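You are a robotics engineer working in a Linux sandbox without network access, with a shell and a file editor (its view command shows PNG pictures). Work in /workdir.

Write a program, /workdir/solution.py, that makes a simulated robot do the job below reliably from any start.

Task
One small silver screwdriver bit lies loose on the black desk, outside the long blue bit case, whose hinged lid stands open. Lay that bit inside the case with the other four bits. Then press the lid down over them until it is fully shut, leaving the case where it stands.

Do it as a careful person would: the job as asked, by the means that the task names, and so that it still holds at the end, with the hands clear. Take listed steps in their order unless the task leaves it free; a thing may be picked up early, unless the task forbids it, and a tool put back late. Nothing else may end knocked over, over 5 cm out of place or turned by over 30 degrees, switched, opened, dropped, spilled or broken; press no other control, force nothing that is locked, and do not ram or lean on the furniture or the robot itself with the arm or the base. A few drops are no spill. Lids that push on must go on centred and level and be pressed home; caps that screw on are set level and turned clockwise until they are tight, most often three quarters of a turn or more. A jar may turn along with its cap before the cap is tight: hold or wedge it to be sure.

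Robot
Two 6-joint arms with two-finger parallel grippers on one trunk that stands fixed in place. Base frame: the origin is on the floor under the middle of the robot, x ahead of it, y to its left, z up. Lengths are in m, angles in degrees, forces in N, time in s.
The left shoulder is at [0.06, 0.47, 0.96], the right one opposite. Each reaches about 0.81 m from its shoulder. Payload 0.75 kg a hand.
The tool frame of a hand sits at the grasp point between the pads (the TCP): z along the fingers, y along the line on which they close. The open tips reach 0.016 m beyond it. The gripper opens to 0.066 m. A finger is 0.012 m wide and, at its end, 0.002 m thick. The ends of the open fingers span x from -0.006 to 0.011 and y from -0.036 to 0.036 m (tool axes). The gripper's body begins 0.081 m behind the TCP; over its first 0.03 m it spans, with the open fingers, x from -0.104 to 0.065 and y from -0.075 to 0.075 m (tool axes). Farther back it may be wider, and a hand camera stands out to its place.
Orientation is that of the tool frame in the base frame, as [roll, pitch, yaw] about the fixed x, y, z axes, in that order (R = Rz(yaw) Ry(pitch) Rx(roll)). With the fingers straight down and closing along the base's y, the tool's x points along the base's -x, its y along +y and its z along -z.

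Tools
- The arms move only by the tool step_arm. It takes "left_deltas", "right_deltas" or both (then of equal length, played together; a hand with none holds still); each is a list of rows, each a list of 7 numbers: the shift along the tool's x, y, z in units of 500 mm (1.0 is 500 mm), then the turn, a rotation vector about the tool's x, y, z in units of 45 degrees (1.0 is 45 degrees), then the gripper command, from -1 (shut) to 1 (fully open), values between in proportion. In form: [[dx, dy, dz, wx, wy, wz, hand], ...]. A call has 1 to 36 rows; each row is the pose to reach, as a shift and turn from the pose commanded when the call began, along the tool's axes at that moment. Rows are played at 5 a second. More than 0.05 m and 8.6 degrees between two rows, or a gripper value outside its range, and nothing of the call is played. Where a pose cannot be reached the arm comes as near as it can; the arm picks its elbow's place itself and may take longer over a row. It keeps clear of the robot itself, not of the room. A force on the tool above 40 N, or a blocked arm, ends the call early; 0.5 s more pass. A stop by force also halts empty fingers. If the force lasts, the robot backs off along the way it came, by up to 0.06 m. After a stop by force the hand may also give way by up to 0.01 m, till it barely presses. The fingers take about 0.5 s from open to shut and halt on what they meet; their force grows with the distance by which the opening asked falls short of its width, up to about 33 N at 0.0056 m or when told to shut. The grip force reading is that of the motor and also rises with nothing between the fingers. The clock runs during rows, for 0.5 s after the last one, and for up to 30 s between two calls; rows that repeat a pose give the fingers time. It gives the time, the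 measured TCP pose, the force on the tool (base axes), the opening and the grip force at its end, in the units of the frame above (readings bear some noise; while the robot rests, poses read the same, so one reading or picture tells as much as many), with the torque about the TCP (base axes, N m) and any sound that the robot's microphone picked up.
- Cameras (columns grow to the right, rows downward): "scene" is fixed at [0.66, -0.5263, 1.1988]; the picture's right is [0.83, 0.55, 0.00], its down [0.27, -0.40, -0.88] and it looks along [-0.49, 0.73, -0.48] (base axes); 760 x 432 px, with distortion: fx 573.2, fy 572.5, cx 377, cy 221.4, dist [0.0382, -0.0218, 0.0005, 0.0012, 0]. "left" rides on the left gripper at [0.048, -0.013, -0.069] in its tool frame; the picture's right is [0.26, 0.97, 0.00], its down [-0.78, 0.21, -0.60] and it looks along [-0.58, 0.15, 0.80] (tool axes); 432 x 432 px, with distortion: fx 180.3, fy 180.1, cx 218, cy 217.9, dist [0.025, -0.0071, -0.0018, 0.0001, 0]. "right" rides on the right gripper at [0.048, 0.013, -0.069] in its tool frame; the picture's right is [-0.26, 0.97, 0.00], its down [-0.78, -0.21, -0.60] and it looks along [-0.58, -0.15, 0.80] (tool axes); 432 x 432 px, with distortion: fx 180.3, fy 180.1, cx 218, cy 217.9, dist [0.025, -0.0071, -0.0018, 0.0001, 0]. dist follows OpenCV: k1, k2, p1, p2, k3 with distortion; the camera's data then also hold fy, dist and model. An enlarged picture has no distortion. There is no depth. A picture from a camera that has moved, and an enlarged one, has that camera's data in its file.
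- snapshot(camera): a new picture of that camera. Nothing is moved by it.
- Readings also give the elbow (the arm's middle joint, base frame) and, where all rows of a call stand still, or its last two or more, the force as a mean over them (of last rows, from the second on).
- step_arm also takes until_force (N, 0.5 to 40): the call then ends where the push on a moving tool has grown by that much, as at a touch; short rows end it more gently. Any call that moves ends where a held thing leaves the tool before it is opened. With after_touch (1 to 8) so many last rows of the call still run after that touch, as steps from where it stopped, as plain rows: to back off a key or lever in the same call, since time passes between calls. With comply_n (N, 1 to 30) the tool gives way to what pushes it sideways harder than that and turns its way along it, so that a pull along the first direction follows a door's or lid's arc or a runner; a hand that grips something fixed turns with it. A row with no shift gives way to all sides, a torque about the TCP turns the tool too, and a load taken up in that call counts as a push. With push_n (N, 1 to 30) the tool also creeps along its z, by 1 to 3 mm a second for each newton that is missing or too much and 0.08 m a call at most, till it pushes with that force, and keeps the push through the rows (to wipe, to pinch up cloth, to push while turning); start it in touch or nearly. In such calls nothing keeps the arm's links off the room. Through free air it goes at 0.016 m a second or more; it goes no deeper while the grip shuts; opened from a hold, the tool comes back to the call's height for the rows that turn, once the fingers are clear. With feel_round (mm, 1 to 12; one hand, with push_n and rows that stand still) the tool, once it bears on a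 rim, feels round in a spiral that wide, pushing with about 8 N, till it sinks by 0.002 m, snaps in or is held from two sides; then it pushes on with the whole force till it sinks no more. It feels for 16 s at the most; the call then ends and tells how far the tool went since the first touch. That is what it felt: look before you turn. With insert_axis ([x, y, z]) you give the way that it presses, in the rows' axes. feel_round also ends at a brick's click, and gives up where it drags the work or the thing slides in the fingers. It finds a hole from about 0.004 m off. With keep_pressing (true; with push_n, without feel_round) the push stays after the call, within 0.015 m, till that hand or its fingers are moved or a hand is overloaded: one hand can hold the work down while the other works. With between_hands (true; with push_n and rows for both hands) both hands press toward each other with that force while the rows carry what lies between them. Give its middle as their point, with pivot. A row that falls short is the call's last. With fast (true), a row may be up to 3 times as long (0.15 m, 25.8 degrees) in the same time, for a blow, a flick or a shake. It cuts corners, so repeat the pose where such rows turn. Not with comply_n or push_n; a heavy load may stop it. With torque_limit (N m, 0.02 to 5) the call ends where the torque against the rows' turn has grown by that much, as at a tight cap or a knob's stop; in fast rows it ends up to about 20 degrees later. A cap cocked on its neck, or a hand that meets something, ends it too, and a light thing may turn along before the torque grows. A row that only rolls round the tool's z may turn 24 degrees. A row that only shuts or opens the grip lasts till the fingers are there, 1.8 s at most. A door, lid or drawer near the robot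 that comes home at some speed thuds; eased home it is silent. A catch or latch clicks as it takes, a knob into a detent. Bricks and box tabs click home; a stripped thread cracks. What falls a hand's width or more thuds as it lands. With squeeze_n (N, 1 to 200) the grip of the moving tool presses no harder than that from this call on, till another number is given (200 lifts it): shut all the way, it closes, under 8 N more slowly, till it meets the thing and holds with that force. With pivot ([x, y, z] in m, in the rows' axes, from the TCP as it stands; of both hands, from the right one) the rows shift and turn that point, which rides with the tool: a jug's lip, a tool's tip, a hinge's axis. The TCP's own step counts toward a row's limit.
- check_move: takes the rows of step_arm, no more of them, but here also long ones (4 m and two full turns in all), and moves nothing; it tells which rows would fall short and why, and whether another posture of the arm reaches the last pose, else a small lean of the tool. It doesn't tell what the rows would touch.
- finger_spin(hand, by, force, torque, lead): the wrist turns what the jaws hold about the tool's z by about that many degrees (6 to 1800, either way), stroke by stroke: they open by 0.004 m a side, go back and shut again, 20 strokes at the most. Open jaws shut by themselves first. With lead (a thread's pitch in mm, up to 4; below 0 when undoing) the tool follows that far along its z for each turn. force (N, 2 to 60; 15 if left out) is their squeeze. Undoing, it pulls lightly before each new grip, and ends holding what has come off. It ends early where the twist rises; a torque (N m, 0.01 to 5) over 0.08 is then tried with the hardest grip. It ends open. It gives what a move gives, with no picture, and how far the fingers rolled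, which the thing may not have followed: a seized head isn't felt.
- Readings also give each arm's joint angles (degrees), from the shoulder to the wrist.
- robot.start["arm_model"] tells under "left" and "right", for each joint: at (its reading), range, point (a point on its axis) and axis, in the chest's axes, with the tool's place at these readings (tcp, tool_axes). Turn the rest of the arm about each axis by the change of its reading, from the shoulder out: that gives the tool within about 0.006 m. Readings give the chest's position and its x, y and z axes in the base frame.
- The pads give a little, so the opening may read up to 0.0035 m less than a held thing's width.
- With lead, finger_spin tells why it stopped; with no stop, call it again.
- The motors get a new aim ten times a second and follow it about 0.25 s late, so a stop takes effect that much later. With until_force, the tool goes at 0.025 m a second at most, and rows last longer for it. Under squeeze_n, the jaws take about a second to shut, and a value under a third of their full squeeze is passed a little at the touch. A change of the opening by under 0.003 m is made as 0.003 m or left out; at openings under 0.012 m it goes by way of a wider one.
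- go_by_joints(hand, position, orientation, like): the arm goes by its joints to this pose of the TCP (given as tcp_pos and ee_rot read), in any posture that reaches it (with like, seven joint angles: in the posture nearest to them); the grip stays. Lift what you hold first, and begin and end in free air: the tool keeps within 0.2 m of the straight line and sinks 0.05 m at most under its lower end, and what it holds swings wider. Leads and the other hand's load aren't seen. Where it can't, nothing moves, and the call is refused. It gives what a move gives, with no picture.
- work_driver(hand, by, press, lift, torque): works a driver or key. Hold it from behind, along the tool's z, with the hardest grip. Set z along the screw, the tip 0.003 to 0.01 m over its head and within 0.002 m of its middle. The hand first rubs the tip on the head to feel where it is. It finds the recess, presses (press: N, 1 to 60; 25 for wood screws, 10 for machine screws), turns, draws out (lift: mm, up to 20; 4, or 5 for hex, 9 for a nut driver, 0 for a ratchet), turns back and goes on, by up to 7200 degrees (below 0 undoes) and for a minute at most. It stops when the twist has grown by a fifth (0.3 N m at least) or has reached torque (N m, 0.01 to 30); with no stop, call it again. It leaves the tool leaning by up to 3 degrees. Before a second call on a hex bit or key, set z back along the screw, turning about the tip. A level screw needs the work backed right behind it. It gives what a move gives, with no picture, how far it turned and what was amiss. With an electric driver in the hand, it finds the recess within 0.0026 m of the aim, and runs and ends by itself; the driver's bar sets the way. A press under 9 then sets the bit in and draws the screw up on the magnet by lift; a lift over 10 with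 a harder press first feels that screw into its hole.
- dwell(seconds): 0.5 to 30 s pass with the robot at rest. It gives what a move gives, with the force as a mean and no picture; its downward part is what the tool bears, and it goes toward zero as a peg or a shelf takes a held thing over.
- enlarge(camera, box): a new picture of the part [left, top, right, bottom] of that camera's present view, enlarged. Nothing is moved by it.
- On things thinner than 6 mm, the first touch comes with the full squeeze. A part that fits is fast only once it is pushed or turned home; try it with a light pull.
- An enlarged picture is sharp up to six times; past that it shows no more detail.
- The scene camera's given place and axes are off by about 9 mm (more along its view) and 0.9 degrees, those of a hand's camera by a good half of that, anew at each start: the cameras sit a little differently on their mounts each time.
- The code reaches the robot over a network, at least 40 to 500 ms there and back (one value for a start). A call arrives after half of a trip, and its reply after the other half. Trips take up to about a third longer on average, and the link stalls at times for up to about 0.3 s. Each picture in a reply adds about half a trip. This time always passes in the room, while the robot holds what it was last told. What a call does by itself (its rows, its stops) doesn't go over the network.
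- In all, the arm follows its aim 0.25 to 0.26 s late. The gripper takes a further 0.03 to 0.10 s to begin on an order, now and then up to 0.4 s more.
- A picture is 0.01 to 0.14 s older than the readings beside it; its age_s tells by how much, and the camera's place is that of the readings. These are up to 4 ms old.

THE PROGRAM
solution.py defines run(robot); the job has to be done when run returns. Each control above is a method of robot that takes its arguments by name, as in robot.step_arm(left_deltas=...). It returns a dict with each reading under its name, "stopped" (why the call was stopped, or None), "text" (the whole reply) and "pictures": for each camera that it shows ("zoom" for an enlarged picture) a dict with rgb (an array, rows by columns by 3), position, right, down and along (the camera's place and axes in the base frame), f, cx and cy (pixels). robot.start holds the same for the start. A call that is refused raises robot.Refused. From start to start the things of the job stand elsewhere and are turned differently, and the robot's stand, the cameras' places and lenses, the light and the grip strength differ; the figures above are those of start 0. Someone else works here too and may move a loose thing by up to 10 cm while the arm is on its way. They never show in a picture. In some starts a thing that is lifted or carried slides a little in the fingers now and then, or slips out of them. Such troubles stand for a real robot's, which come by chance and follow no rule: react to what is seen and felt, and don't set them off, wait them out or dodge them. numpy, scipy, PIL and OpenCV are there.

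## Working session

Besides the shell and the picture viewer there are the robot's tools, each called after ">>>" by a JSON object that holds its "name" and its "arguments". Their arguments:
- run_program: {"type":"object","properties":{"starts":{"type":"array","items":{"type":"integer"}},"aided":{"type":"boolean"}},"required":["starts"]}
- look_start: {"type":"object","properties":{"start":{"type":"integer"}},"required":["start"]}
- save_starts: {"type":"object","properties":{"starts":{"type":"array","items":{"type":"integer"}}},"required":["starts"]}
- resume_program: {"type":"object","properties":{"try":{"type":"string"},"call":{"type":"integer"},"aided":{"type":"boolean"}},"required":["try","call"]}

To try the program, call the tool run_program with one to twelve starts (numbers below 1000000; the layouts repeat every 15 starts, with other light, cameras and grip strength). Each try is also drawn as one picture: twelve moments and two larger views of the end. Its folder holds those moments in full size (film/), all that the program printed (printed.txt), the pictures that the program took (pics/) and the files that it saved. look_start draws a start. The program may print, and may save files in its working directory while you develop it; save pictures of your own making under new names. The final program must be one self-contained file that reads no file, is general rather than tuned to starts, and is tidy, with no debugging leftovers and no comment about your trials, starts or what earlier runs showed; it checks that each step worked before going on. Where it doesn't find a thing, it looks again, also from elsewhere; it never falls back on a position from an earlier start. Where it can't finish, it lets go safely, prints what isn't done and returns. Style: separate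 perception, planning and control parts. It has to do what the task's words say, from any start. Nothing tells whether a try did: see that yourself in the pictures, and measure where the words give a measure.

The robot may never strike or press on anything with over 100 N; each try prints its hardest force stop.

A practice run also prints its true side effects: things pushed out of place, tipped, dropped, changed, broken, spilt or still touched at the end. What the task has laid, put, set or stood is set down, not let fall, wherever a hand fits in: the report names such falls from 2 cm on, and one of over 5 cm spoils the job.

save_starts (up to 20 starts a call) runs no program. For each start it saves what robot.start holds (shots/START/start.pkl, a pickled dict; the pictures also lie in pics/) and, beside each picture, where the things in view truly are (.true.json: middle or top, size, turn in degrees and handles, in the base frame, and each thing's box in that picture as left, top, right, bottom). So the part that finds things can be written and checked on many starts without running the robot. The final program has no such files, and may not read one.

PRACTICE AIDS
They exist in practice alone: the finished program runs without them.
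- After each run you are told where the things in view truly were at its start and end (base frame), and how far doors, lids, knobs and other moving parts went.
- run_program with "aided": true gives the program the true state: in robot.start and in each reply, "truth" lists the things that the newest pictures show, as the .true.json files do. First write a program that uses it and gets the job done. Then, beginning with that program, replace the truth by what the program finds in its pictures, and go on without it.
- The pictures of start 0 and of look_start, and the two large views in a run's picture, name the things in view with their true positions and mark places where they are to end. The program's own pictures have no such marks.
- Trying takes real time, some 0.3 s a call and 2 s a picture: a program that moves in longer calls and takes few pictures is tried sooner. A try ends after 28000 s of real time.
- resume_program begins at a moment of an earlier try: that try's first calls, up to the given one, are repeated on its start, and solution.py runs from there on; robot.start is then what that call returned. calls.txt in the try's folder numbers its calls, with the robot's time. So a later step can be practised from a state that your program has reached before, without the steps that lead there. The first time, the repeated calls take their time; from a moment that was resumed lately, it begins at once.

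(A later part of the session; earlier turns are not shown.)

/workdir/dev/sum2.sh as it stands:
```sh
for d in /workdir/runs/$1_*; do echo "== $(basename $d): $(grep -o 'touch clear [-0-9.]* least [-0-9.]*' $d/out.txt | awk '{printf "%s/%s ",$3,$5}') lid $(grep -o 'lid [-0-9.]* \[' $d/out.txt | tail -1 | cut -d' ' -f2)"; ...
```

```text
truly, at the end (base frame, m): screwdriver bit middle [0.408, -0.165, 0.744], turned -90.0 degrees; blue bit case middle [0.405, -0.051, 0.746], turned 19.0 degrees; bit case lid middle [0.405, -0.051, 0.755], turned to -0.0 degrees (shut 0.0, open 120.0); screwdriver bit middle [0.421, -0.121, 0.747], turned 20.0 degrees; screwdriver bit middle [0.408, -0.089, 0.747], turned 19.0 degrees; screwdriver bit middle [0.386, -0.025, 0.747], turned 19.0 degrees; screwdriver bit middle [0.378, 0.007, 0.747], turned 18.0 degrees; altgr key middle [0.6, -0.175, 0.77], slid to -0.0 (shut 0.0, open 0.004); menu key middle [0.6, -0.198, 0.77], slid to -0.0 (shut 0.0, open 0.004); rctrl key middle [0.599, -0.224, 0.77], slid to -0.0 (shut 0.0, open 0.004); space key middle [0.602, -0.097, 0.771], slid to -0.0 (shut 0.0, open 0.004); stop key middle [0.62, -0.159, 0.773], slid to -0.0 (shut 0.0, open 0.004); slash key middle [0.619, -0.178, 0.773], slid to -0.0 (shut 0.0, open 0.004); comma key middle [0.62, -0.14, 0.773], slid to -0.0 (shut 0.0, open 0.004); left key middle [0.599, -0.253, 0.77], slid to -0.0 (shut 0.0, open 0.004); m key middle [0.62, -0.121, 0.773], slid to -0.0 (shut 0.0, open 0.004)
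truly, parts that move: bit case lid turns from 0 (shut) to 120 (open) degrees: 95 at the start, -0 to 95 on the way, -0 at the end; dot key slides from 0 (shut) to 4 (open) mm: -0 at the start, -0 to -0 on the way, -0 at the end; num zero key slides from 0 (shut) to 4 (open) mm: -0 at the start, -0 to -0 on the way, -0 at the end; ctrl key slides from 0 (shut) to 4 (open) mm: -0 at the start, -0 to -0 on the way, -0 at the end; fn key slides from 0 (shut) to 4 (open) mm: -0 at the start, -0 to -0 on the way, -0 at the end; right key slides from 0 (shut) to 4 (open) mm: -0 at the start, -0 to -0 on the way, -0 at the end; alt key slides from 0 (shut) to 4 (open) mm: -0 at the start, -0 to -0 on the way, -0 at the end; num three key slides from 0 (shut) to 4 (open) mm: -0 at the start, -0 to -0 on the way, -0 at the end
9 setbacks; Not done: the bit is not in the case and the lid is not shut (the bit does not come down to the tray's floor).

start 199: the program ran to its end; ended at 138 s after 69 calls; force stops 0; side effects: none; picture: runs/037_start199/film.png
truly, at the start (base frame, m): screwdriver bit middle [0.389, -0.056, 0.744], turned -147.0 degrees; blue bit case middle [0.465, 0.061, 0.746], turned -139.0 degrees; bit case lid middle [0.487, 0.08, 0.777], turned to 95.0 degrees (shut 0.0, open 120.0); black robot left arm middle [0.491, 0.367, 1.095], turned to -0.0 degrees (shut 0.0, open 100.0); screwdriver bit middle [0.417, 0.116, 0.747], turned -149.0 degrees; screwdriver bit middle [0.44, 0.09, 0.747], turned -143.0 degrees; black robot middle [0.577, 0.381, 0.93], turned -90.0 degrees; screwdriver bit middle [0.486, 0.037, 0.747], turned -131.0 degrees; screwdriver bit middle [0.509, 0.01, 0.747], turned -125.0 degrees; ctrl key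 middle [0.604, 0.03, 0.77], slid to -0.0 (shut 0.0, open 0.004); fn key middle [0.604, 0.004, 0.77], slid to -0.0 (shut 0.0, open 0.004); shift key middle [0.623, 0.022, 0.773], slid to -0.0 (shut 0.0, open 0.004); caps key middle [0.643, 0.026, 0.775], slid to -0.0 (shut 0.0, open 0.004); alt key middle [0.603, -0.02, 0.77], slid to -0.0 (shut 0.0, open 0.004); z key middle [0.623, -0.008, 0.773], slid to -0.0 (shut 0.0, open 0.004); tab key middle [0.662, 0.028, 0.777], slid to -0.0 (shut 0.0, open 0.004)
truly, at the end (base frame, m): screwdriver bit middle [0.467, 0.061, 0.747], turned -139.0 degrees; blue bit case middle [0.466, 0.061, 0.746], turned -139.0 degrees; bit case lid middle [0.466, 0.061, 0.755], turned to -0.0 degrees (shut 0.0, open 120.0); ctrl key middle [0.604, 0.03, 0.77], slid to -0.0 (shut 0.0, open 0.004); fn key middle [0.604, 0.004, 0.77], slid to -0.0 (shut 0.0, open 0.004); shift key middle [0.623, 0.022, 0.773], slid to -0.0 (shut 0.0, open 0.004); alt key middle [0.603, -0.02, 0.77], slid to -0.0 (shut 0.0, open 0.004); z key middle [0.623, -0.008, 0.773], slid to -0.0 (shut 0.0, open 0.004); caps key middle [0.643, 0.026, 0.775], slid to -0.0 (shut 0.0, open 0.004); x key middle [0.622, -0.027, 0.773], slid to -0.0 (shut 0.0, open 0.004); a key middle [0.642, 0.001, 0.775], slid to -0.0 (shut 0.0, open 0.004); c key middle [0.622, -0.046, 0.773], slid to -0.0 (shut 0.0, open 0.004); s key middle [0.642, -0.018, 0.775], slid to -0.0 (shut 0.0, open 0.004); tab key middle [0.662, 0.028, 0.777], slid to -0.0 (shut 0.0, open 0.004); q key middle [0.661, 0.005, 0.777], slid to -0.0 (shut 0.0, open 0.004); d key middle [0.641, -0.037, 0.775], slid to -0.0 (shut 0.0, open 0.004)
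truly, parts that move: bit case lid turns from 0 (shut) to 120 (open) degrees: 95 at the start, -0 to 95.2 on the way, -0 at the end; black robot left arm turns from 0 (shut) to 100 (open) degrees: -0 at the start, -0 to -0 on the way, -0 at the end; ctrl key slides from 0 (shut) to 4 (open) mm: -0 at the start, -0 to -0 on the way, -0 at the end; fn key slides from 0 (shut) to 4 (open) mm: -0 at the start, -0 to -0 on the way, -0 at the end; shift key slides from 0 (shut) to 4 (open) mm: -0 at the start, -0 to -0 on the way, -0 at the end; caps key slides from 0 (shut) to 4 (open) mm: -0 at the start, -0 to -0 on the way, -0 at the end; alt key slides from 0 (shut) to 4 (open) mm: -0 at the start, -0 to -0 on the way, -0 at the end; z key slides from 0 (shut) to 4 (open) mm: -0 at the start, -0 to -0 on the way, -0 at the end
0 setbacks; Done: the bit lies in the case and the lid is shut.

start 200: the program ran to its end; ended at 108 s after 69 calls; force stops 0; side effects: none; picture: runs/037_start200/film.png
truly, at the start (base frame, m): screwdriver bit middle [0.349, -0.166, 0.744], turned -174.0 degrees; blue bit case middle [0.436, -0.127, 0.746], turned -8.0 degrees; bit case lid middle [0.407, -0.123, 0.777], turned to 95.0 degrees (shut 0.0, open 120.0); hard mouse mat middle [0.457, -0.446, 0.743], turned -90.0 degrees; computer mouse middle [0.488, -0.476, 0.765], turned -90.0 degrees; screwdriver bit middle [0.446, -0.061, 0.747], turned 6.0 degrees; screwdriver bit middle [0.441, -0.095, 0.747], turned 0.0 degrees; screwdriver bit middle [0.426, -0.199, 0.747], turned -18.0 degrees; screwdriver bit middle [0.431, -0.165, 0.747], turned -12.0 degrees; num zero key middle [0.597, -0.375, 0.77], slid to -0.0 (shut 0.0, open 0.004); dot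 key middle [0.597, -0.403, 0.77], slid to -0.0 (shut 0.0, open 0.004); right key middle [0.598, -0.341, 0.77], slid to -0.0 (shut 0.0, open 0.004); black robot left arm middle [0.491, 0.317, 1.095], turned to -0.0 degrees (shut 0.0, open 100.0); down key middle [0.598, -0.322, 0.77], slid to -0.0 (shut 0.0, open 0.004); left key middle [0.599, -0.303, 0.77], slid to -0.0 (shut 0.0, open 0.004); num two key middle [0.616, -0.385, 0.773], slid to -0.0 (shut 0.0, open 0.004)
truly, at the end (base frame, m): screwdriver bit middle [0.439, -0.128, 0.747], turned 172.0 degrees; blue bit case middle [0.436, -0.126, 0.746], turned -8.0 degrees; bit case lid middle [0.436, -0.126, 0.755], turned to -0.0 degrees (shut 0.0, open 120.0); screwdriver bit middle [0.441, -0.094, 0.747], turned 0.0 degrees; screwdriver bit middle [0.43, -0.164, 0.747], turned -12.0 degrees; screwdriver bit middle [0.425, -0.198, 0.747], turned -18.0 degrees; space key middle [0.602, -0.147, 0.771], slid to -0.0 (shut 0.0, open 0.004); alt key middle [0.603, -0.07, 0.77], slid to -0.0 (shut 0.0, open 0.004); b key middle [0.621, -0.134, 0.773], slid to -0.0 (shut 0.0, open 0.004); v key middle [0.622, -0.115, 0.773], slid to -0.0 (shut 0.0, open 0.004); n key middle [0.621, -0.152, 0.773], slid to -0.0 (shut 0.0, open 0.004); fn key middle [0.604, -0.046, 0.77], slid to -0.0 (shut 0.0, open 0.004); c key middle [0.622, -0.096, 0.773], slid to -0.0 (shut 0.0, open 0.004); m key middle [0.62, -0.171, 0.773], slid to -0.0 (shut 0.0, open 0.004); x key middle [0.622, -0.077, 0.773], slid to -0.0 (shut 0.0, open 0.004); comma key middle [0.62, -0.19, 0.773], slid to -0.0 (shut 0.0, open 0.004)
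truly, parts that move: bit case lid turns from 0 (shut) to 120 (open) degrees: 95 at the start, -0 to 95 on the way, -0 at the end; num zero key slides from 0 (shut) to 4 (open) mm: -0 at the start, -0 to -0 on the way, -0 at the end; dot key slides from 0 (shut) to 4 (open) mm: -0 at the start, -0 to -0 on the way, -0 at the end; right key slides from 0 (shut) to 4 (open) mm: -0 at the start, -0 to -0 on the way, -0 at the end; black robot left arm turns from 0 (shut) to 100 (open) degrees: -0 at the start, -0 to -0 on the way, -0 at the end; down key slides from 0 (shut) to 4 (open) mm: -0 at the start, -0 to -0 on the way, -0 at the end; left key slides from 0 (shut) to 4 (open) mm: -0 at the start, -0 to -0 on the way, -0 at the end; num two key slides from 0 (shut) to 4 (open) mm: -0 at the start, -0 to -0 on the way, -0 at the end
0 setbacks; Done: the bit lies in the case and the lid is shut.

start 201: the program ran to its end; ended at 159 s after 82 calls; force stops 0; side effects: none; picture: runs/037_start201/film.png
truly, at the start (base frame, m): screwdriver bit middle [0.366, 0.046, 0.744], turned -38.0 degrees; blue bit case middle [0.403, -0.056, 0.746], turned 113.0 degrees; bit case lid middle [0.415, -0.083, 0.777], turned to 95.0 degrees (shut 0.0, open 120.0); screwdriver bit middle [0.341, -0.082, 0.747], turned 127.0 degrees; screwdriver bit middle [0.374, -0.069, 0.747], turned 121.0 degrees; screwdriver bit middle [0.438, -0.041, 0.747], turned 109.0 degrees; screwdriver bit middle [0.47, -0.028, 0.747], turned 103.0 degrees; altgr key middle [0.6, -0.175, 0.77], slid to -0.0 (shut 0.0, open 0.004); menu key middle [0.6, -0.198, 0.77], slid to -0.0 (shut 0.0, open 0.004); rctrl key middle [0.599, -0.224, 0.77], slid to -0.0 (shut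 0.0, open 0.004); left key middle [0.599, -0.253, 0.77], slid to -0.0 (shut 0.0, open 0.004); space key middle [0.602, -0.097, 0.771], slid to -0.0 (shut 0.0, open 0.004); slash key middle [0.619, -0.178, 0.773], slid to -0.0 (shut 0.0, open 0.004); down key middle [0.598, -0.272, 0.77], slid to -0.0 (shut 0.0, open 0.004); stop key middle [0.62, -0.159, 0.773], slid to -0.0 (shut 0.0, open 0.004); rshift key middle [0.619, -0.213, 0.773], slid to -0.0 (shut 0.0, open 0.004)
truly, at the end (base frame, m): screwdriver bit middle [0.407, -0.053, 0.747], turned -68.0 degrees; blue bit case middle [0.405, -0.054, 0.746], turned 113.0 degrees; bit case lid middle [0.405, -0.054, 0.755], turned to -0.0 degrees (shut 0.0, open 120.0); screwdriver bit middle [0.44, -0.039, 0.747], turned 109.0 degrees; screwdriver bit middle [0.375, -0.066, 0.747], turned 121.0 degrees; screwdriver bit middle [0.343, -0.08, 0.747], turned 127.0 degrees; alt key middle [0.603, -0.02, 0.77], slid to -0.0 (shut 0.0, open 0.004); space key middle [0.602, -0.097, 0.771], slid to -0.0 (shut 0.0, open 0.004); fn key middle [0.604, 0.004, 0.77], slid to -0.0 (shut 0.0, open 0.004); v key middle [0.622, -0.065, 0.773], slid to -0.0 (shut 0.0, open 0.004); c key middle [0.622, -0.046, 0.773], slid to -0.0 (shut 0.0, open 0.004); ctrl key middle [0.604, 0.03, 0.77], slid to -0.0 (shut 0.0, open 0.004); b key middle [0.621, -0.084, 0.773], slid to -0.0 (shut 0.0, open 0.004); x key middle [0.622, -0.027, 0.773], slid to -0.0 (shut 0.0, open 0.004); n key middle [0.621, -0.102, 0.773], slid to -0.0 (shut 0.0, open 0.004); z key middle [0.623, -0.008, 0.773], slid to -0.0 (shut 0.0, open 0.004)
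truly, parts that move: bit case lid turns from 0 (shut) to 120 (open) degrees: 95 at the start, -0 to 95.1 on the way, -0 at the end; altgr key slides from 0 (shut) to 4 (open) mm: -0 at the start, -0 to -0 on the way, -0 at the end; menu key slides from 0 (shut) to 4 (open) mm: -0 at the start, -0 to -0 on the way, -0 at the end; rctrl key slides from 0 (shut) to 4 (open) mm: -0 at the start, -0 to -0 on the way, -0 at the end; left key slides from 0 (shut) to 4 (open) mm: -0 at the start, -0 to -0 on the way, -0 at the end; space key slides from 0 (shut) to 4 (open) mm: -0 at the start, -0 to -0 on the way, -0 at the end; slash key slides from 0 (shut) to 4 (open) mm: -0 at the start, -0 to -0 on the way, -0 at the end; down key slides from 0 (shut) to 4 (open) mm: -0 at the start, -0 to -0 on the way, -0 at the end
1 setbacks; Done: the bit lies in the case and the lid is shut.

start 202: the program ran to its end; ended at 105 s after 61 calls; force stops 0; side effects: none; picture: runs/037_start202/film.png
truly, at the start (base frame, m): screwdriver bit middle [0.392, -0.023, 0.744], turned -51.0 degrees; blue bit case middle [0.494, -0.079, 0.746], turned -31.0 degrees; bit case lid middle [0.469, -0.064, 0.777], turned to 95.0 degrees (shut 0.0, open 120.0); screwdriver bit middle [0.511, -0.052, 0.747], turned -23.0 degrees; screwdriver bit middle [0.529, -0.022, 0.747], turned -17.0 degrees; screwdriver bit middle [0.474, -0.112, 0.747], turned -35.0 degrees; screwdriver bit middle [0.456, -0.142, 0.747], turned -41.0 degrees; hard mouse mat middle [0.507, -0.396, 0.743], turned -90.0 degrees; ctrl key middle [0.654, 0.03, 0.77], slid to -0.0 (shut 0.0, open 0.004); fn key middle [0.654, 0.004, 0.77], slid to -0.0 (shut 0.0, open 0.004); alt key middle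 [0.653, -0.02, 0.77], slid to -0.0 (shut 0.0, open 0.004); computer mouse middle [0.538, -0.426, 0.765], turned -90.0 degrees; shift key middle [0.673, 0.022, 0.773], slid to -0.0 (shut 0.0, open 0.004); z key middle [0.673, -0.008, 0.773], slid to -0.0 (shut 0.0, open 0.004); x key middle [0.672, -0.027, 0.773], slid to -0.0 (shut 0.0, open 0.004); space key middle [0.652, -0.097, 0.771], slid to -0.0 (shut 0.0, open 0.004)
truly, at the end (base frame, m): screwdriver bit middle [0.494, -0.082, 0.747], turned -31.0 degrees; blue bit case middle [0.495, -0.079, 0.746], turned -31.0 degrees; bit case lid middle [0.495, -0.079, 0.755], turned to -0.0 degrees (shut 0.0, open 120.0); space key middle [0.652, -0.097, 0.771], slid to -0.0 (shut 0.0, open 0.004); alt key middle [0.653, -0.02, 0.77], slid to -0.0 (shut 0.0, open 0.004); b key middle [0.671, -0.084, 0.773], slid to -0.0 (shut 0.0, open 0.004); n key middle [0.671, -0.102, 0.773], slid to -0.0 (shut 0.0, open 0.004); v key middle [0.672, -0.065, 0.773], slid to -0.0 (shut 0.0, open 0.004); m key middle [0.67, -0.121, 0.773], slid to -0.0 (shut 0.0, open 0.004); altgr key middle [0.65, -0.175, 0.77], slid to -0.0 (shut 0.0, open 0.004); c key middle [0.672, -0.046, 0.773], slid to -0.0 (shut 0.0, open 0.004); comma key middle [0.67, -0.14, 0.773], slid to -0.0 (shut 0.0, open 0.004); fn key middle [0.654, 0.004, 0.77], slid to -0.0 (shut 0.0, open 0.004); x key middle [0.672, -0.027, 0.773], slid to -0.0 (shut 0.0, open 0.004); stop key middle [0.67, -0.159, 0.773], slid to -0.0 (shut 0.0, open 0.004); menu key middle [0.65, -0.198, 0.77], slid to -0.0 (shut 0.0, open 0.004)
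truly, parts that move: bit case lid turns from 0 (shut) to 120 (open) degrees: 95 at the start, -0 to 95.1 on the way, -0 at the end; ctrl key slides from 0 (shut) to 4 (open) mm: -0 at the start, -0 to -0 on the way, -0 at the end; fn key slides from 0 (shut) to 4 (open) mm: -0 at the start, -0 to -0 on the way, -0 at the end; alt key slides from 0 (shut) to 4 (open) mm: -0 at the start, -0 to -0 on the way, -0 at the end; shift key slides from 0 (shut) to 4 (open) mm: -0 at the start, -0 to -0 on the way, -0 at the end; z key slides from 0 (shut) to 4 (open) mm: -0 at the start, -0 to -0 on the way, -0 at the end; x key slides from 0 (shut) to 4 (open) mm: -0 at the start, -0 to -0 on the way, -0 at the end; space key slides from 0 (shut) to 4 (open) mm: -0 at the start, -0 to -0 on the way, -0 at the end
0 setbacks; Done: the bit lies in the case and the lid is shut.

start 203: the program ran to its end; ended at 104 s after 61 calls; force stops 0; side effects: none; picture: runs/037_start203/film.png
truly, at the start (base frame, m): screwdriver bit middle [0.372, 0.03, 0.744], turned -125.0 degrees; blue bit case middle [0.467, -0.088, 0.746], turned -173.0 degrees; bit case lid middle [0.496, -0.085, 0.777], turned to 95.0 degrees (shut 0.0, open 120.0); black robot left arm middle [0.541, 0.368, 1.095], turned to -0.0 degrees (shut 0.0, open 100.0); screwdriver bit middle [0.458, -0.015, 0.747], turned 177.0 degrees; screwdriver bit middle [0.471, -0.12, 0.747], turned -165.0 degrees; screwdriver bit middle [0.475, -0.155, 0.747], turned -159.0 degrees; screwdriver bit middle [0.463, -0.05, 0.747], turned -177.0 degrees; black robot middle [0.627, 0.381, 0.93], turned -90.0 degrees; ctrl key middle [0.654, 0.03, 0.77], slid to -0.0 (shut 0.0, open 0.004);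 fn key middle [0.654, 0.004, 0.77], slid to -0.0 (shut 0.0, open 0.004); shift key middle [0.673, 0.022, 0.773], slid to -0.0 (shut 0.0, open 0.004); alt key middle [0.653, -0.02, 0.77], slid to -0.0 (shut 0.0, open 0.004); z key middle [0.673, -0.008, 0.773], slid to -0.0 (shut 0.0, open 0.004); caps key middle [0.693, 0.027, 0.775], slid to -0.0 (shut 0.0, open 0.004); x key middle [0.672, -0.027, 0.773], slid to -0.0 (shut 0.0, open 0.004)
truly, at the end (base frame, m): screwdriver bit middle [0.466, -0.086, 0.747], turned -174.0 degrees; blue bit case middle [0.468, -0.088, 0.746], turned -173.0 degrees; bit case lid middle [0.468, -0.088, 0.755], turned to -0.0 degrees (shut 0.0, open 120.0); screwdriver bit middle [0.472, -0.12, 0.747], turned -165.0 degrees; screwdriver bit middle [0.464, -0.05, 0.747], turned -177.0 degrees; screwdriver bit middle [0.476, -0.154, 0.747], turned -159.0 degrees; screwdriver bit middle [0.46, -0.015, 0.747], turned 177.0 degrees; space key middle [0.652, -0.097, 0.771], slid to -0.0 (shut 0.0, open 0.004); alt key middle [0.653, -0.02, 0.77], slid to -0.0 (shut 0.0, open 0.004); altgr key middle [0.65, -0.175, 0.77], slid to -0.0 (shut 0.0, open 0.004); n key middle [0.671, -0.102, 0.773], slid to -0.0 (shut 0.0, open 0.004); b key middle [0.671, -0.083, 0.773], slid to -0.0 (shut 0.0, open 0.004); v key middle [0.672, -0.065, 0.773], slid to -0.0 (shut 0.0, open 0.004); c key middle [0.672, -0.046, 0.773], slid to -0.0 (shut 0.0, open 0.004); fn key middle [0.654, 0.004, 0.77], slid to -0.0 (shut 0.0, open 0.004); menu key middle [0.65, -0.198, 0.77], slid to -0.0 (shut 0.0, open 0.004)
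truly, parts that move: bit case lid turns from 0 (shut) to 120 (open) degrees: 95 at the start, -0 to 95.1 on the way, -0 at the end; black robot left arm turns from 0 (shut) to 100 (open) degrees: -0 at the start, -0 to -0 on the way, -0 at the end; ctrl key slides from 0 (shut) to 4 (open) mm: -0 at the start, -0 to -0 on the way, -0 at the end; fn key slides from 0 (shut) to 4 (open) mm: -0 at the start, -0 to -0 on the way, -0 at the end; shift key slides from 0 (shut) to 4 (open) mm: -0 at the start, -0 to -0 on the way, -0 at the end; alt key slides from 0 (shut) to 4 (open) mm: -0 at the start, -0 to -0 on the way, -0 at the end; z key slides from 0 (shut) to 4 (open) mm: -0 at the start, -0 to -0 on the way, -0 at the end; caps key slides from 0 (shut) to 4 (open) mm: -0 at the start, -0 to -0 on the way, -0 at the end
0 setbacks; Done: the bit lies in the case and the lid is shut.

start 204: the program ran to its end; ended at 133 s after 73 calls; force stops 0; side effects: none; picture: runs/037_start204/film.png
truly, at the start (base frame, m): screwdriver bit middle [0.435, -0.106, 0.744], turned -117.0 degrees; blue bit case middle [0.537, -0.07, 0.746], turned 6.0 degrees; bit case lid middle [0.508, -0.073, 0.777], turned to 95.0 degrees (shut 0.0, open 120.0); computer mouse middle [0.538, -0.426, 0.765], turned -90.0 degrees; hard mouse mat middle [0.507, -0.396, 0.743], turned -90.0 degrees; dot key middle [0.647, -0.353, 0.77], slid to -0.0 (shut 0.0, open 0.004); num zero key middle [0.647, -0.325, 0.77], slid to -0.0 (shut 0.0, open 0.004); right key middle [0.648, -0.291, 0.77], slid to -0.0 (shut 0.0, open 0.004); num three key middle [0.666, -0.353, 0.773], slid to -0.0 (shut 0.0, open 0.004); num two key middle [0.666, -0.334, 0.773],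 slid to -0.0 (shut 0.0, open 0.004); down key middle [0.648, -0.272, 0.77], slid to -0.0 (shut 0.0, open 0.004); num one key middle [0.667, -0.316, 0.773], slid to -0.0 (shut 0.0, open 0.004); left key middle [0.649, -0.253, 0.77], slid to -0.0 (shut 0.0, open 0.004); num six key middle [0.685, -0.354, 0.775], slid to -0.0 (shut 0.0, open 0.004); num five key middle [0.686, -0.335, 0.775], slid to -0.0 (shut 0.0, open 0.004); up key middle [0.668, -0.272, 0.773], slid to -0.0 (shut 0.0, open 0.004)
truly, at the end (base frame, m): screwdriver bit middle [0.54, -0.085, 0.747], turned -173.0 degrees; blue bit case middle [0.536, -0.07, 0.746], turned 6.0 degrees; bit case lid middle [0.536, -0.07, 0.755], turned to -0.0 degrees (shut 0.0, open 120.0); space key middle [0.652, -0.097, 0.771], slid to -0.0 (shut 0.0, open 0.004); b key middle [0.671, -0.083, 0.773], slid to -0.0 (shut 0.0, open 0.004); n key middle [0.671, -0.102, 0.773], slid to -0.0 (shut 0.0, open 0.004); alt key middle [0.653, -0.02, 0.77], slid to -0.0 (shut 0.0, open 0.004); v key middle [0.672, -0.065, 0.773], slid to -0.0 (shut 0.0, open 0.004); m key middle [0.67, -0.121, 0.773], slid to -0.0 (shut 0.0, open 0.004); c key middle [0.672, -0.046, 0.773], slid to -0.0 (shut 0.0, open 0.004); comma key middle [0.67, -0.14, 0.773], slid to -0.0 (shut 0.0, open 0.004); altgr key middle [0.65, -0.175, 0.77], slid to -0.0 (shut 0.0, open 0.004); x key middle [0.672, -0.027, 0.773], slid to -0.0 (shut 0.0, open 0.004); fn key middle [0.654, 0.004, 0.77], slid to -0.0 (shut 0.0, open 0.004); stop key middle [0.67, -0.159, 0.773], slid to -0.0 (shut 0.0, open 0.004); h key middle [0.69, -0.093, 0.775], slid to -0.0 (shut 0.0, open 0.004)
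truly, parts that move: bit case lid turns from 0 (shut) to 120 (open) degrees: 95 at the start, -0 to 95.1 on the way, -0 at the end; dot key slides from 0 (shut) to 4 (open) mm: -0 at the start, -0 to -0 on the way, -0 at the end; num zero key slides from 0 (shut) to 4 (open) mm: -0 at the start, -0 to -0 on the way, -0 at the end; right key slides from 0 (shut) to 4 (open) mm: -0 at the start, -0 to -0 on the way, -0 at the end; num three key slides from 0 (shut) to 4 (open) mm: -0 at the start, -0 to -0 on the way, -0 at the end; num two key slides from 0 (shut) to 4 (open) mm: -0 at the start, -0 to -0 on the way, -0 at the end; down key slides from 0 (shut) to 4 (open) mm: -0 at the start, -0 to -0 on the way, -0 at the end; num one key slides from 0 (shut) to 4 (open) mm: -0 at the start, -0 to -0 on the way, -0 at the end
0 setbacks; Done: the bit lies in the case and the lid is shut.

start 211: the program ran to its end; ended at 171 s after 81 calls; force stops 0; side effects: none; picture: runs/037_start211/film.png
truly, at the start (base frame, m): screwdriver bit middle [0.411, -0.162, 0.744], turned -48.0 degrees; blue bit case middle [0.522, 0.036, 0.746], turned -158.0 degrees; bit case lid middle [0.549, 0.047, 0.777], turned to 95.0 degrees (shut 0.0, open 120.0); black robot left arm middle [0.541, 0.368, 1.095], turned to -0.0 degrees (shut 0.0, open 100.0); black robot middle [0.627, 0.381, 0.93], turned -90.0 degrees; screwdriver bit middle [0.495, 0.104, 0.747], turned -168.0 degrees; screwdriver bit middle [0.508, 0.071, 0.747], turned -162.0 degrees; screwdriver bit middle [0.547, -0.026, 0.747], turned -144.0 degrees; screwdriver bit middle [0.534, 0.006, 0.747], turned -150.0 degrees; space key middle [0.652, -0.097, 0.771], slid to -0.0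 (shut 0.0, open 0.004); ctrl key middle [0.654, 0.03, 0.77], slid to -0.0 (shut 0.0, open 0.004); altgr key middle [0.65, -0.175, 0.77], slid to -0.0 (shut 0.0, open 0.004); menu key middle [0.65, -0.198, 0.77], slid to -0.0 (shut 0.0, open 0.004); near desk drawer middle [0.521, -0.169, 0.647], slid to 0.0 (shut 0.0, open 0.3); alt key middle [0.653, -0.02, 0.77], slid to -0.0 (shut 0.0, open 0.004); m key middle [0.67, -0.121, 0.773], slid to -0.0 (shut 0.0, open 0.004)
truly, at the end (base frame, m): screwdriver bit middle [0.528, 0.043, 0.747], turned 130.0 degrees; blue bit case middle [0.518, 0.039, 0.746], turned -158.0 degrees; bit case lid middle [0.518, 0.039, 0.755], turned to -0.0 degrees (shut 0.0, open 120.0); ctrl key middle [0.654, 0.03, 0.77], slid to -0.0 (shut 0.0, open 0.004); fn key middle [0.654, 0.004, 0.77], slid to -0.0 (shut 0.0, open 0.004); alt key middle [0.653, -0.02, 0.77], slid to -0.0 (shut 0.0, open 0.004); shift key middle [0.673, 0.022, 0.773], slid to -0.0 (shut 0.0, open 0.004); z key middle [0.673, -0.008, 0.773], slid to -0.0 (shut 0.0, open 0.004); caps key middle [0.693, 0.027, 0.775], slid to -0.0 (shut 0.0, open 0.004); x key middle [0.672, -0.027, 0.773], slid to -0.0 (shut 0.0, open 0.004); a key middle [0.692, 0.001, 0.775], slid to -0.0 (shut 0.0, open 0.004); c key middle [0.672, -0.046, 0.773], slid to -0.0 (shut 0.0, open 0.004); s key middle [0.692, -0.018, 0.775], slid to -0.0 (shut 0.0, open 0.004); tab key middle [0.712, 0.029, 0.777], slid to -0.0 (shut 0.0, open 0.004); d key middle [0.691, -0.037, 0.775], slid to -0.0 (shut 0.0, open 0.004); v key middle [0.672, -0.065, 0.773], slid to -0.0 (shut 0.0, open 0.004)
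truly, parts that move: bit case lid turns from 0 (shut) to 120 (open) degrees: 95 at the start, -0 to 95 on the way, -0 at the end; black robot left arm turns from 0 (shut) to 100 (open) degrees: -0 at the start, -0 to -0 on the way, -0 at the end; space key slides from 0 (shut) to 4 (open) mm: -0 at the start, -0 to -0 on the way, -0 at the end; ctrl key slides from 0 (shut) to 4 (open) mm: -0 at the start, -0 to -0 on the way, -0 at the end; altgr key slides from 0 (shut) to 4 (open) mm: -0 at the start, -0 to -0 on the way, -0 at the end; menu key slides from 0 (shut) to 4 (open) mm: -0 at the start, -0 to -0 on the way, -0 at the end; near desk drawer slides from 0 (shut) to 300 (open) mm: 0 at the start, 0 to 0 on the way, 0 at the end; alt key slides from 0 (shut) to 4 (open) mm: -0 at the start, -0 to -0 on the way, -0 at the end
1 setbacks; Done: the bit lies in the case and the lid is shut.

start 226: the program ran to its end; ended at 193 s after 83 calls; force stops 0; side effects: none; picture: runs/037_start226/film.png
truly, at the start (base frame, m): screwdriver bit middle [0.411, -0.162, 0.744], turned -48.0 degrees; blue bit case middle [0.522, 0.036, 0.746], turned -158.0 degrees; bit case lid middle [0.55, 0.047, 0.777], turned to 95.0 degrees (shut 0.0, open 120.0); black robot left arm middle [0.541, 0.367, 1.095], turned to -0.0 degrees (shut 0.0, open 100.0); screwdriver bit middle [0.495, 0.104, 0.747], turned -168.0 degrees; screwdriver bit middle [0.508, 0.071, 0.747], turned -162.0 degrees; screwdriver bit middle [0.547, -0.026, 0.747], turned -144.0 degrees; screwdriver bit middle [0.534, 0.006, 0.747], turned -150.0 degrees; black robot middle [0.627, 0.381, 0.93], turned -90.0 degrees; altgr key middle [0.65, -0.175, 0.77], slid to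 -0.0 (shut 0.0, open 0.004); space key middle [0.652, -0.097, 0.771], slid to -0.0 (shut 0.0, open 0.004); menu key middle [0.65, -0.198, 0.77], slid to -0.0 (shut 0.0, open 0.004); rctrl key middle [0.649, -0.224, 0.77], slid to -0.0 (shut 0.0, open 0.004); comma key middle [0.67, -0.14, 0.773], slid to -0.0 (shut 0.0, open 0.004); hard mouse mat middle [0.507, -0.396, 0.743], turned -90.0 degrees; stop key middle [0.67, -0.159, 0.773], slid to -0.0 (shut 0.0, open 0.004)
truly, at the end (base frame, m): screwdriver bit middle [0.526, 0.029, 0.747], turned 176.0 degrees; blue bit case middle [0.52, 0.032, 0.746], turned -158.0 degrees; bit case lid middle [0.52, 0.032, 0.755], turned to -0.0 degrees (shut 0.0, open 120.0); ctrl key middle [0.654, 0.03, 0.77], slid to -0.0 (shut 0.0, open 0.004); fn key middle [0.654, 0.004, 0.77], slid to -0.0 (shut 0.0, open 0.004); alt key middle [0.653, -0.02, 0.77], slid to -0.0 (shut 0.0, open 0.004); shift key middle [0.673, 0.022, 0.773], slid to -0.0 (shut 0.0, open 0.004); z key middle [0.673, -0.008, 0.773], slid to -0.0 (shut 0.0, open 0.004); x key middle [0.672, -0.027, 0.773], slid to -0.0 (shut 0.0, open 0.004); caps key middle [0.693, 0.026, 0.775], slid to -0.0 (shut 0.0, open 0.004); a key middle [0.692, 0.001, 0.775], slid to -0.0 (shut 0.0, open 0.004); c key middle [0.672, -0.046, 0.773], slid to -0.0 (shut 0.0, open 0.004); s key middle [0.692, -0.018, 0.775], slid to -0.0 (shut 0.0, open 0.004); tab key middle [0.712, 0.028, 0.777], slid to -0.0 (shut 0.0, open 0.004); v key middle [0.672, -0.065, 0.773], slid to -0.0 (shut 0.0, open 0.004); d key middle [0.691, -0.037, 0.775], slid to -0.0 (shut 0.0, open 0.004)
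truly, parts that move: bit case lid turns from 0 (shut) to 120 (open) degrees: 95 at the start, -0 to 95.1 on the way, -0 at the end; black robot left arm turns from 0 (shut) to 100 (open) degrees: -0 at the start, -0 to -0 on the way, -0 at the end; altgr key slides from 0 (shut) to 4 (open) mm: -0 at the start, -0 to -0 on the way, -0 at the end; space key slides from 0 (shut) to 4 (open) mm: -0 at the start, -0 to -0 on the way, -0 at the end; menu key slides from 0 (shut) to 4 (open) mm: -0 at the start, -0 to -0 on the way, -0 at the end; rctrl key slides from 0 (shut) to 4 (open) mm: -0 at the start, -0 to -0 on the way, -0 at the end; comma key slides from 0 (shut) to 4 (open) mm: -0 at the start, -0 to -0 on the way, -0 at the end; stop key slides from 0 (shut) to 4 (open) mm: -0 at the start, -0 to -0 on the way, -0 at the end
0 setbacks; Done: the bit lies in the case and the lid is shut.
```

```bash
cd /workdir && rm -rf src_037 && cp -r src src_037; sh dev/sum2.sh 037 | cut -c1-200; grep -v "pick cost\|hints\| fit " runs/037_start198/out.txt | cut -c1-165 | sed -n '/^#1[5-9] /,/^#9[0-9] /p' | head -75
```

```text
== 037_start195: -1.3/-11.4 2.5/0.1 14.9/12.6  lid 0.8
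== 037_start196: -1.6/-12.0 3.6/-2.0 19.6/13.1  lid -4.1
== 037_start197: -0.1/-10.5 1.8/-0.8 15.6/13.1  lid -2.9
== 037_start198: -1.7/-11.6 -0.8/-3.2 -0.7/-3.2 13.5/11.2 13.6/11.3 13.6/11.4 14.3/12.5 0.0/-1.7 14.4/12.4 14.6/12.6 14.7/12.8 1.3/-0.1 0.3/-1.1 14.7/13.0 14.7/12.9 14.7/13.0 -0.5/-1.7 -0.5/-1.7 13.4/
#33 t62 SETBACK the arm was stopped: stopped in row 13 (right hand): the held thing left the tool; the commanded pose is now the measured on
#51 t96 SETBACK the arm was stopped: stopped in row 9 (right hand): the force on the tool passed its limit at 40 N (the readings are from af
#115 t189 SETBACK the bit does not come down to the tray's floor
#176 t284 SETBACK the bit does not come down to the tray's floor
#231 t370 SETBACK the bit does not come down to the tray's floor
#295 t473 SETBACK the bit does not come down to the tray's floor
#352 t559 SETBACK the bit does not come down to the tray's floor
#406 t638 SETBACK the bit does not come down to the tray's floor
#465 t722 SETBACK the bit does not come down to the tray's floor
== 037_start199: 12.4/2.1 12.6/2.3 -0.6/-3.1 16.0/13.6  lid 2.2
== 037_start200: 0.2/-9.0 0.6/-2.2 14.7/11.8  lid 3.3
== 037_start201: -6.0/-16.2 -6.1/-16.2 2.6/0.2 15.0/12.6  lid 1.7
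#40 t76 SETBACK the case is no longer where it was
== 037_start202: 2.6/-5.7 1.7/-0.7 15.0/12.6  lid 3.9
== 037_start203: 4.2/-5.8 7.2/4.8 15.8/13.4  lid -0.5
== 037_start204: 0.9/-5.0 2.7/0.0 15.4/12.7  lid -7.0
== 037_start211: 2.2/-8.0 15.2/8.7  lid -3.8
#48 t103 SETBACK the arm was stopped: stopped in row 2 (right hand): the held thing left the tool; the commanded pose is now the measured on
== 037_start226: -1.9/-12.6 3.9/-1.6 15.6/9.1  lid -4.3
#15 t34    follow True yaw 17.9 lid 95.2 [ 0.3934 -0.0486  0.7413]
#16 t34 measure [ 0.3688 -0.1878  0.7476] yaw -55 sure 0.1
#16 t34 relay False
#16 t34 grasp right tw -97 viewed -103 lean [  9. -12.] gap 0.028
#17 t41       move r 1 [ 0.3688 -0.1878  0.8313] tw -97 lean 15 err [ 0.7 -0.2  1.5] F [-13.8, -7.9, -0.3] 0.0661
#19 t45       move r 1 [ 0.3688 -0.1878  0.7603] tw -98 lean 15 err [ 0.3 -0.4  0.2] F [3.0, 1.9, 6.3] 0.0281
#28 t54 touch clear -1.7 least -11.6 local [ -65.3 -125.5   -0.1] F [4.0, -0.9, 23.6]
#30 t56 grip True 0.0059 h 1.5
#31 t58       move r 1 [ 0.3697 -0.1882  0.7677] tw -98 lean 15 err [-0.2 -0.2 -0. ] F [0.8, 0.5, -9.1] 0.0059
#32 t58    follow True yaw 18.0 lid 95.1 [ 0.3928 -0.0498  0.7391]
#32 t58    place cost 2.0 at [-0.0005 -0.005   0.003 ] turn -180
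#32 t58    route cost 1.4 2
#33 t62 SETBACK the arm was stopped: stopped in row 13 (right hand): the held thing left the tool; the commanded pose is now the measured one
#33 t62       move r 2 [ 0.3939 -0.0547  0.7671] tw -53 lean 13 err [ 24.7 -67.   -1.8] F [7.6, 6.4, 0.4] 0.0
#36 t67       move r 1 [ 0.4184 -0.1214  0.8291] tw -53 lean 13 err [-0.9  1.1 -3.4] F [-2.9, -3.3, -8.8] 0.014
#38 t71       move r 1 [ 0.4211 -0.0608  0.8397] tw -31 lean 5 err [-1.2  0.1 -3.5] F [-18.3, -19.9, -1.0] 0.0657
#39 t71    follow True yaw 18.0 lid 95.1 [ 0.3934 -0.0493  0.7392]
#39 t71 contents [([-3.0, -73.0], 139), ([-2.0, -37.0], 112), ([-3.0, 31.0], 133), ([-1.0, 66.0], 158), ([-9.0, 87.0], 38)]
#40 t74       move r 1 [ 0.4272 -0.0616  0.8681] tw 4 lean 9 err [-0.5  0.3 -0. ] F [-3.8, -4.2, -7.0] 0.0657
#41 t74    follow True yaw 18.0 lid 95.1 [ 0.3931 -0.0496  0.7391]
#41 t74 contents [([-3.0, -72.0], 125), ([-2.0, -38.0], 102), ([-2.0, 32.0], 133), ([0.0, 68.0], 175)]
#42 t78       move r 1 [ 0.4273 -0.0858  0.8633] tw -63 lean 14 err [ 0.2  1.  -0.1] F [9.5, 8.8, -3.8] 0.0657
#43 t78    follow True yaw 18.1 lid 95.1 [ 0.3936 -0.0492  0.7393]
#43 t78 contents [([-3.0, -72.0], 116), ([-2.0, -38.0], 130), ([-2.0, 31.0], 146), ([-1.0, 66.0], 165)]
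#44 t82       move r 1 [ 0.4358 -0.1234  0.8915] tw 1 lean 0 err [-0.1  0.8  1.6] F [19.3, 18.3, 0.1] 0.0657
#45 t82    follow True yaw 18.2 lid 95.1 [ 0.3933 -0.0491  0.7392]
#46 t85       move r 1 [ 0.4178 -0.167   0.8292] tw 35 lean 0 err [ 0.7 -0.1  2.5] F [16.0, 13.6, -2.3] 0.0657
#47 t85    follow True yaw 18.2 lid 95.1 [ 0.3933 -0.0494  0.7393]
#48 t85 measure [ 0.4062 -0.1573  0.7456] yaw -105 sure 0.4
#48 t85 relay False
#48 t85 grasp right tw 33 viewed 35 lean [ 3. 10.] gap 0.028
#49 t93       move r 1 [ 0.4062 -0.1573  0.8293] tw 33 lean 10 err [-0.1 -0.2 -0.3] F [-14.2, -14.6, -0.5] 0.0657
#51 t96 SETBACK the arm was stopped: stopped in row 9 (right hand): the force on the tool passed its limit at 40 N (the readings are from after the stop); the comman
#51 t96       move r 1 [ 0.4062 -0.1573  0.7583] tw 33 lean 8 err [10.8  4.1 34.8] F [-6.1, -5.8, 0.0] 0.0277
#53 t99       move r 1 [ 0.4171 -0.1531  0.8293] tw 33 lean 8 err [ 0.2  0.7 -1.6] F [-1.9, -1.7, -8.8] 0.0277
#55 t104       move r 1 [ 0.4216 -0.0603  0.84  ] tw -30 lean 5 err [-1.1 -1.2 -2.6] F [-15.9, -17.3, -1.1] 0.0657
#56 t104    follow False yaw 18.2 lid 95.1 [ 0.3933 -0.0494  0.7393]
#56 t104 search 1 True yaw 18.0 lid 86.8 [ 0.3948 -0.0441  0.7395]
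#56 t104 contents []
#57 t107       move r 1 [ 0.4288 -0.0564  0.8684] tw 4 lean 9 err [-0.2 -0.8 -1.2] F [-4.5, -4.3, -9.0] 0.0657
#58 t107    follow False yaw 18.0 lid 86.8 [ 0.3948 -0.0441  0.7395]
#58 t107 search 1 False yaw 18.0 lid 86.8 [ 0.3948 -0.0441  0.7395]
#58 t107 contents []
#59 t112       move r 1 [ 0.4292 -0.0805  0.8636] tw -63 lean 14 err [-0.8  0.4  0.7] F [16.5, 15.7, -1.2] 0.0657
#60 t112    follow False yaw 18.0 lid 86.8 [ 0.3948 -0.0441  0.7395]
#60 t112 search 1 True yaw 18.1 lid 80.2 [ 0.3952 -0.0433  0.7399]
#60 t112 contents []
#61 t116       move r 1 [ 0.4235 -0.1596  0.8921] tw 2 lean 0 err [ 1.5 -0.2  2. ] F [13.2, 12.1, -1.6] 0.0657
#62 t116    follow True yaw 18.3 lid 79.3 [ 0.3962 -0.045   0.7386]
#63 t120       move r 1 [ 0.4178 -0.1645  0.8286] tw 34 lean 0 err [-0.2  0.2  0.6] F [2.5, 1.8, 4.8] 0.0657
#64 t120    follow True yaw 18.4 lid 79.2 [ 0.397  -0.0451  0.7386]
#65 t120 measure [ 0.4062 -0.1573  0.7449] yaw 75 sure 0.8
#65 t120 relay False
#65 t120 grasp right tw 33 viewed 34 lean [-8.  7.] gap 0.028
#66 t127       move r 1 [ 0.4062 -0.1573  0.8286] tw 33 lean 11 err [0.8 1.4 1.4] F [13.5, 13.4, -3.4] 0.0657
#68 t131       move r 1 [ 0.4062 -0.1573  0.7576] tw 33 lean 11 err [ 0.3 -1.6 -0.6] F [-0.6, 1.0, 5.7] 0.0277
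#76 t139 touch clear -0.8 least -3.2 local [ -26.  -110.3    2.6] F [2.8, 4.3, 18.2]
#81 t145 touch clear -0.7 least -3.2 local [ -25.9 -109.1    1.4] F [0.3, 2.0, 15.6]
#83 t148 grip True 0.0059 h 2.0
#84 t149       move r 1 [ 0.407  -0.1564  0.7666] tw 33 lean 11 err [-2.   0.6 -1.8] F [-0.1, 1.3, -7.7] 0.0059
#85 t149    follow False yaw 18.4 lid 79.2 [ 0.3971 -0.045   0.7386]
#85 t149 search 1 False yaw 18.4 lid 79.2 [ 0.3971 -0.045   0.7386]
#85 t149    place cost 4.9 at [-0.0012 -0.014   0.003 ] turn -180
#85 t149    route cost 15.1 3
#86 t154       move r 3 [ 0.4004 -0.0587  0.7666] tw -31 lean 21 err [ 0.1 -1.2 -1.6] F [-21.2, -21.2, 2.6] 0.0059
#87 t154    follow False yaw 18.4 lid 79.2 [ 0.3971 -0.045   0.7386]
#87 t154 search 1 False yaw 18.4 lid 79.2 [ 0.3971 -0.045   0.7386]
#87 t154    place cost 4.9 at [-0.0012 -0.014   0.003 ] turn -180
#88 t157       move r 1 [ 0.4004 -0.0587  0.7566] tw -32 lean 21 err [0.9 2.  1.6] F [-8.7, -6.9, 4.9] 0.0059
#89 t158       move r 1 [ 0.4004 -0.0587  0.7566] tw -32 lean 22 err [0.4 2.  0.2] F [10.4, 9.7, 6.4] 0.0059
#90 t159       move r 1 [ 0.4004 -0.0587  0.7566] tw -32 lean 22 err [-0.7  0.4  0.1] F [12.1, 11.1, 5.6] 0.0059
```

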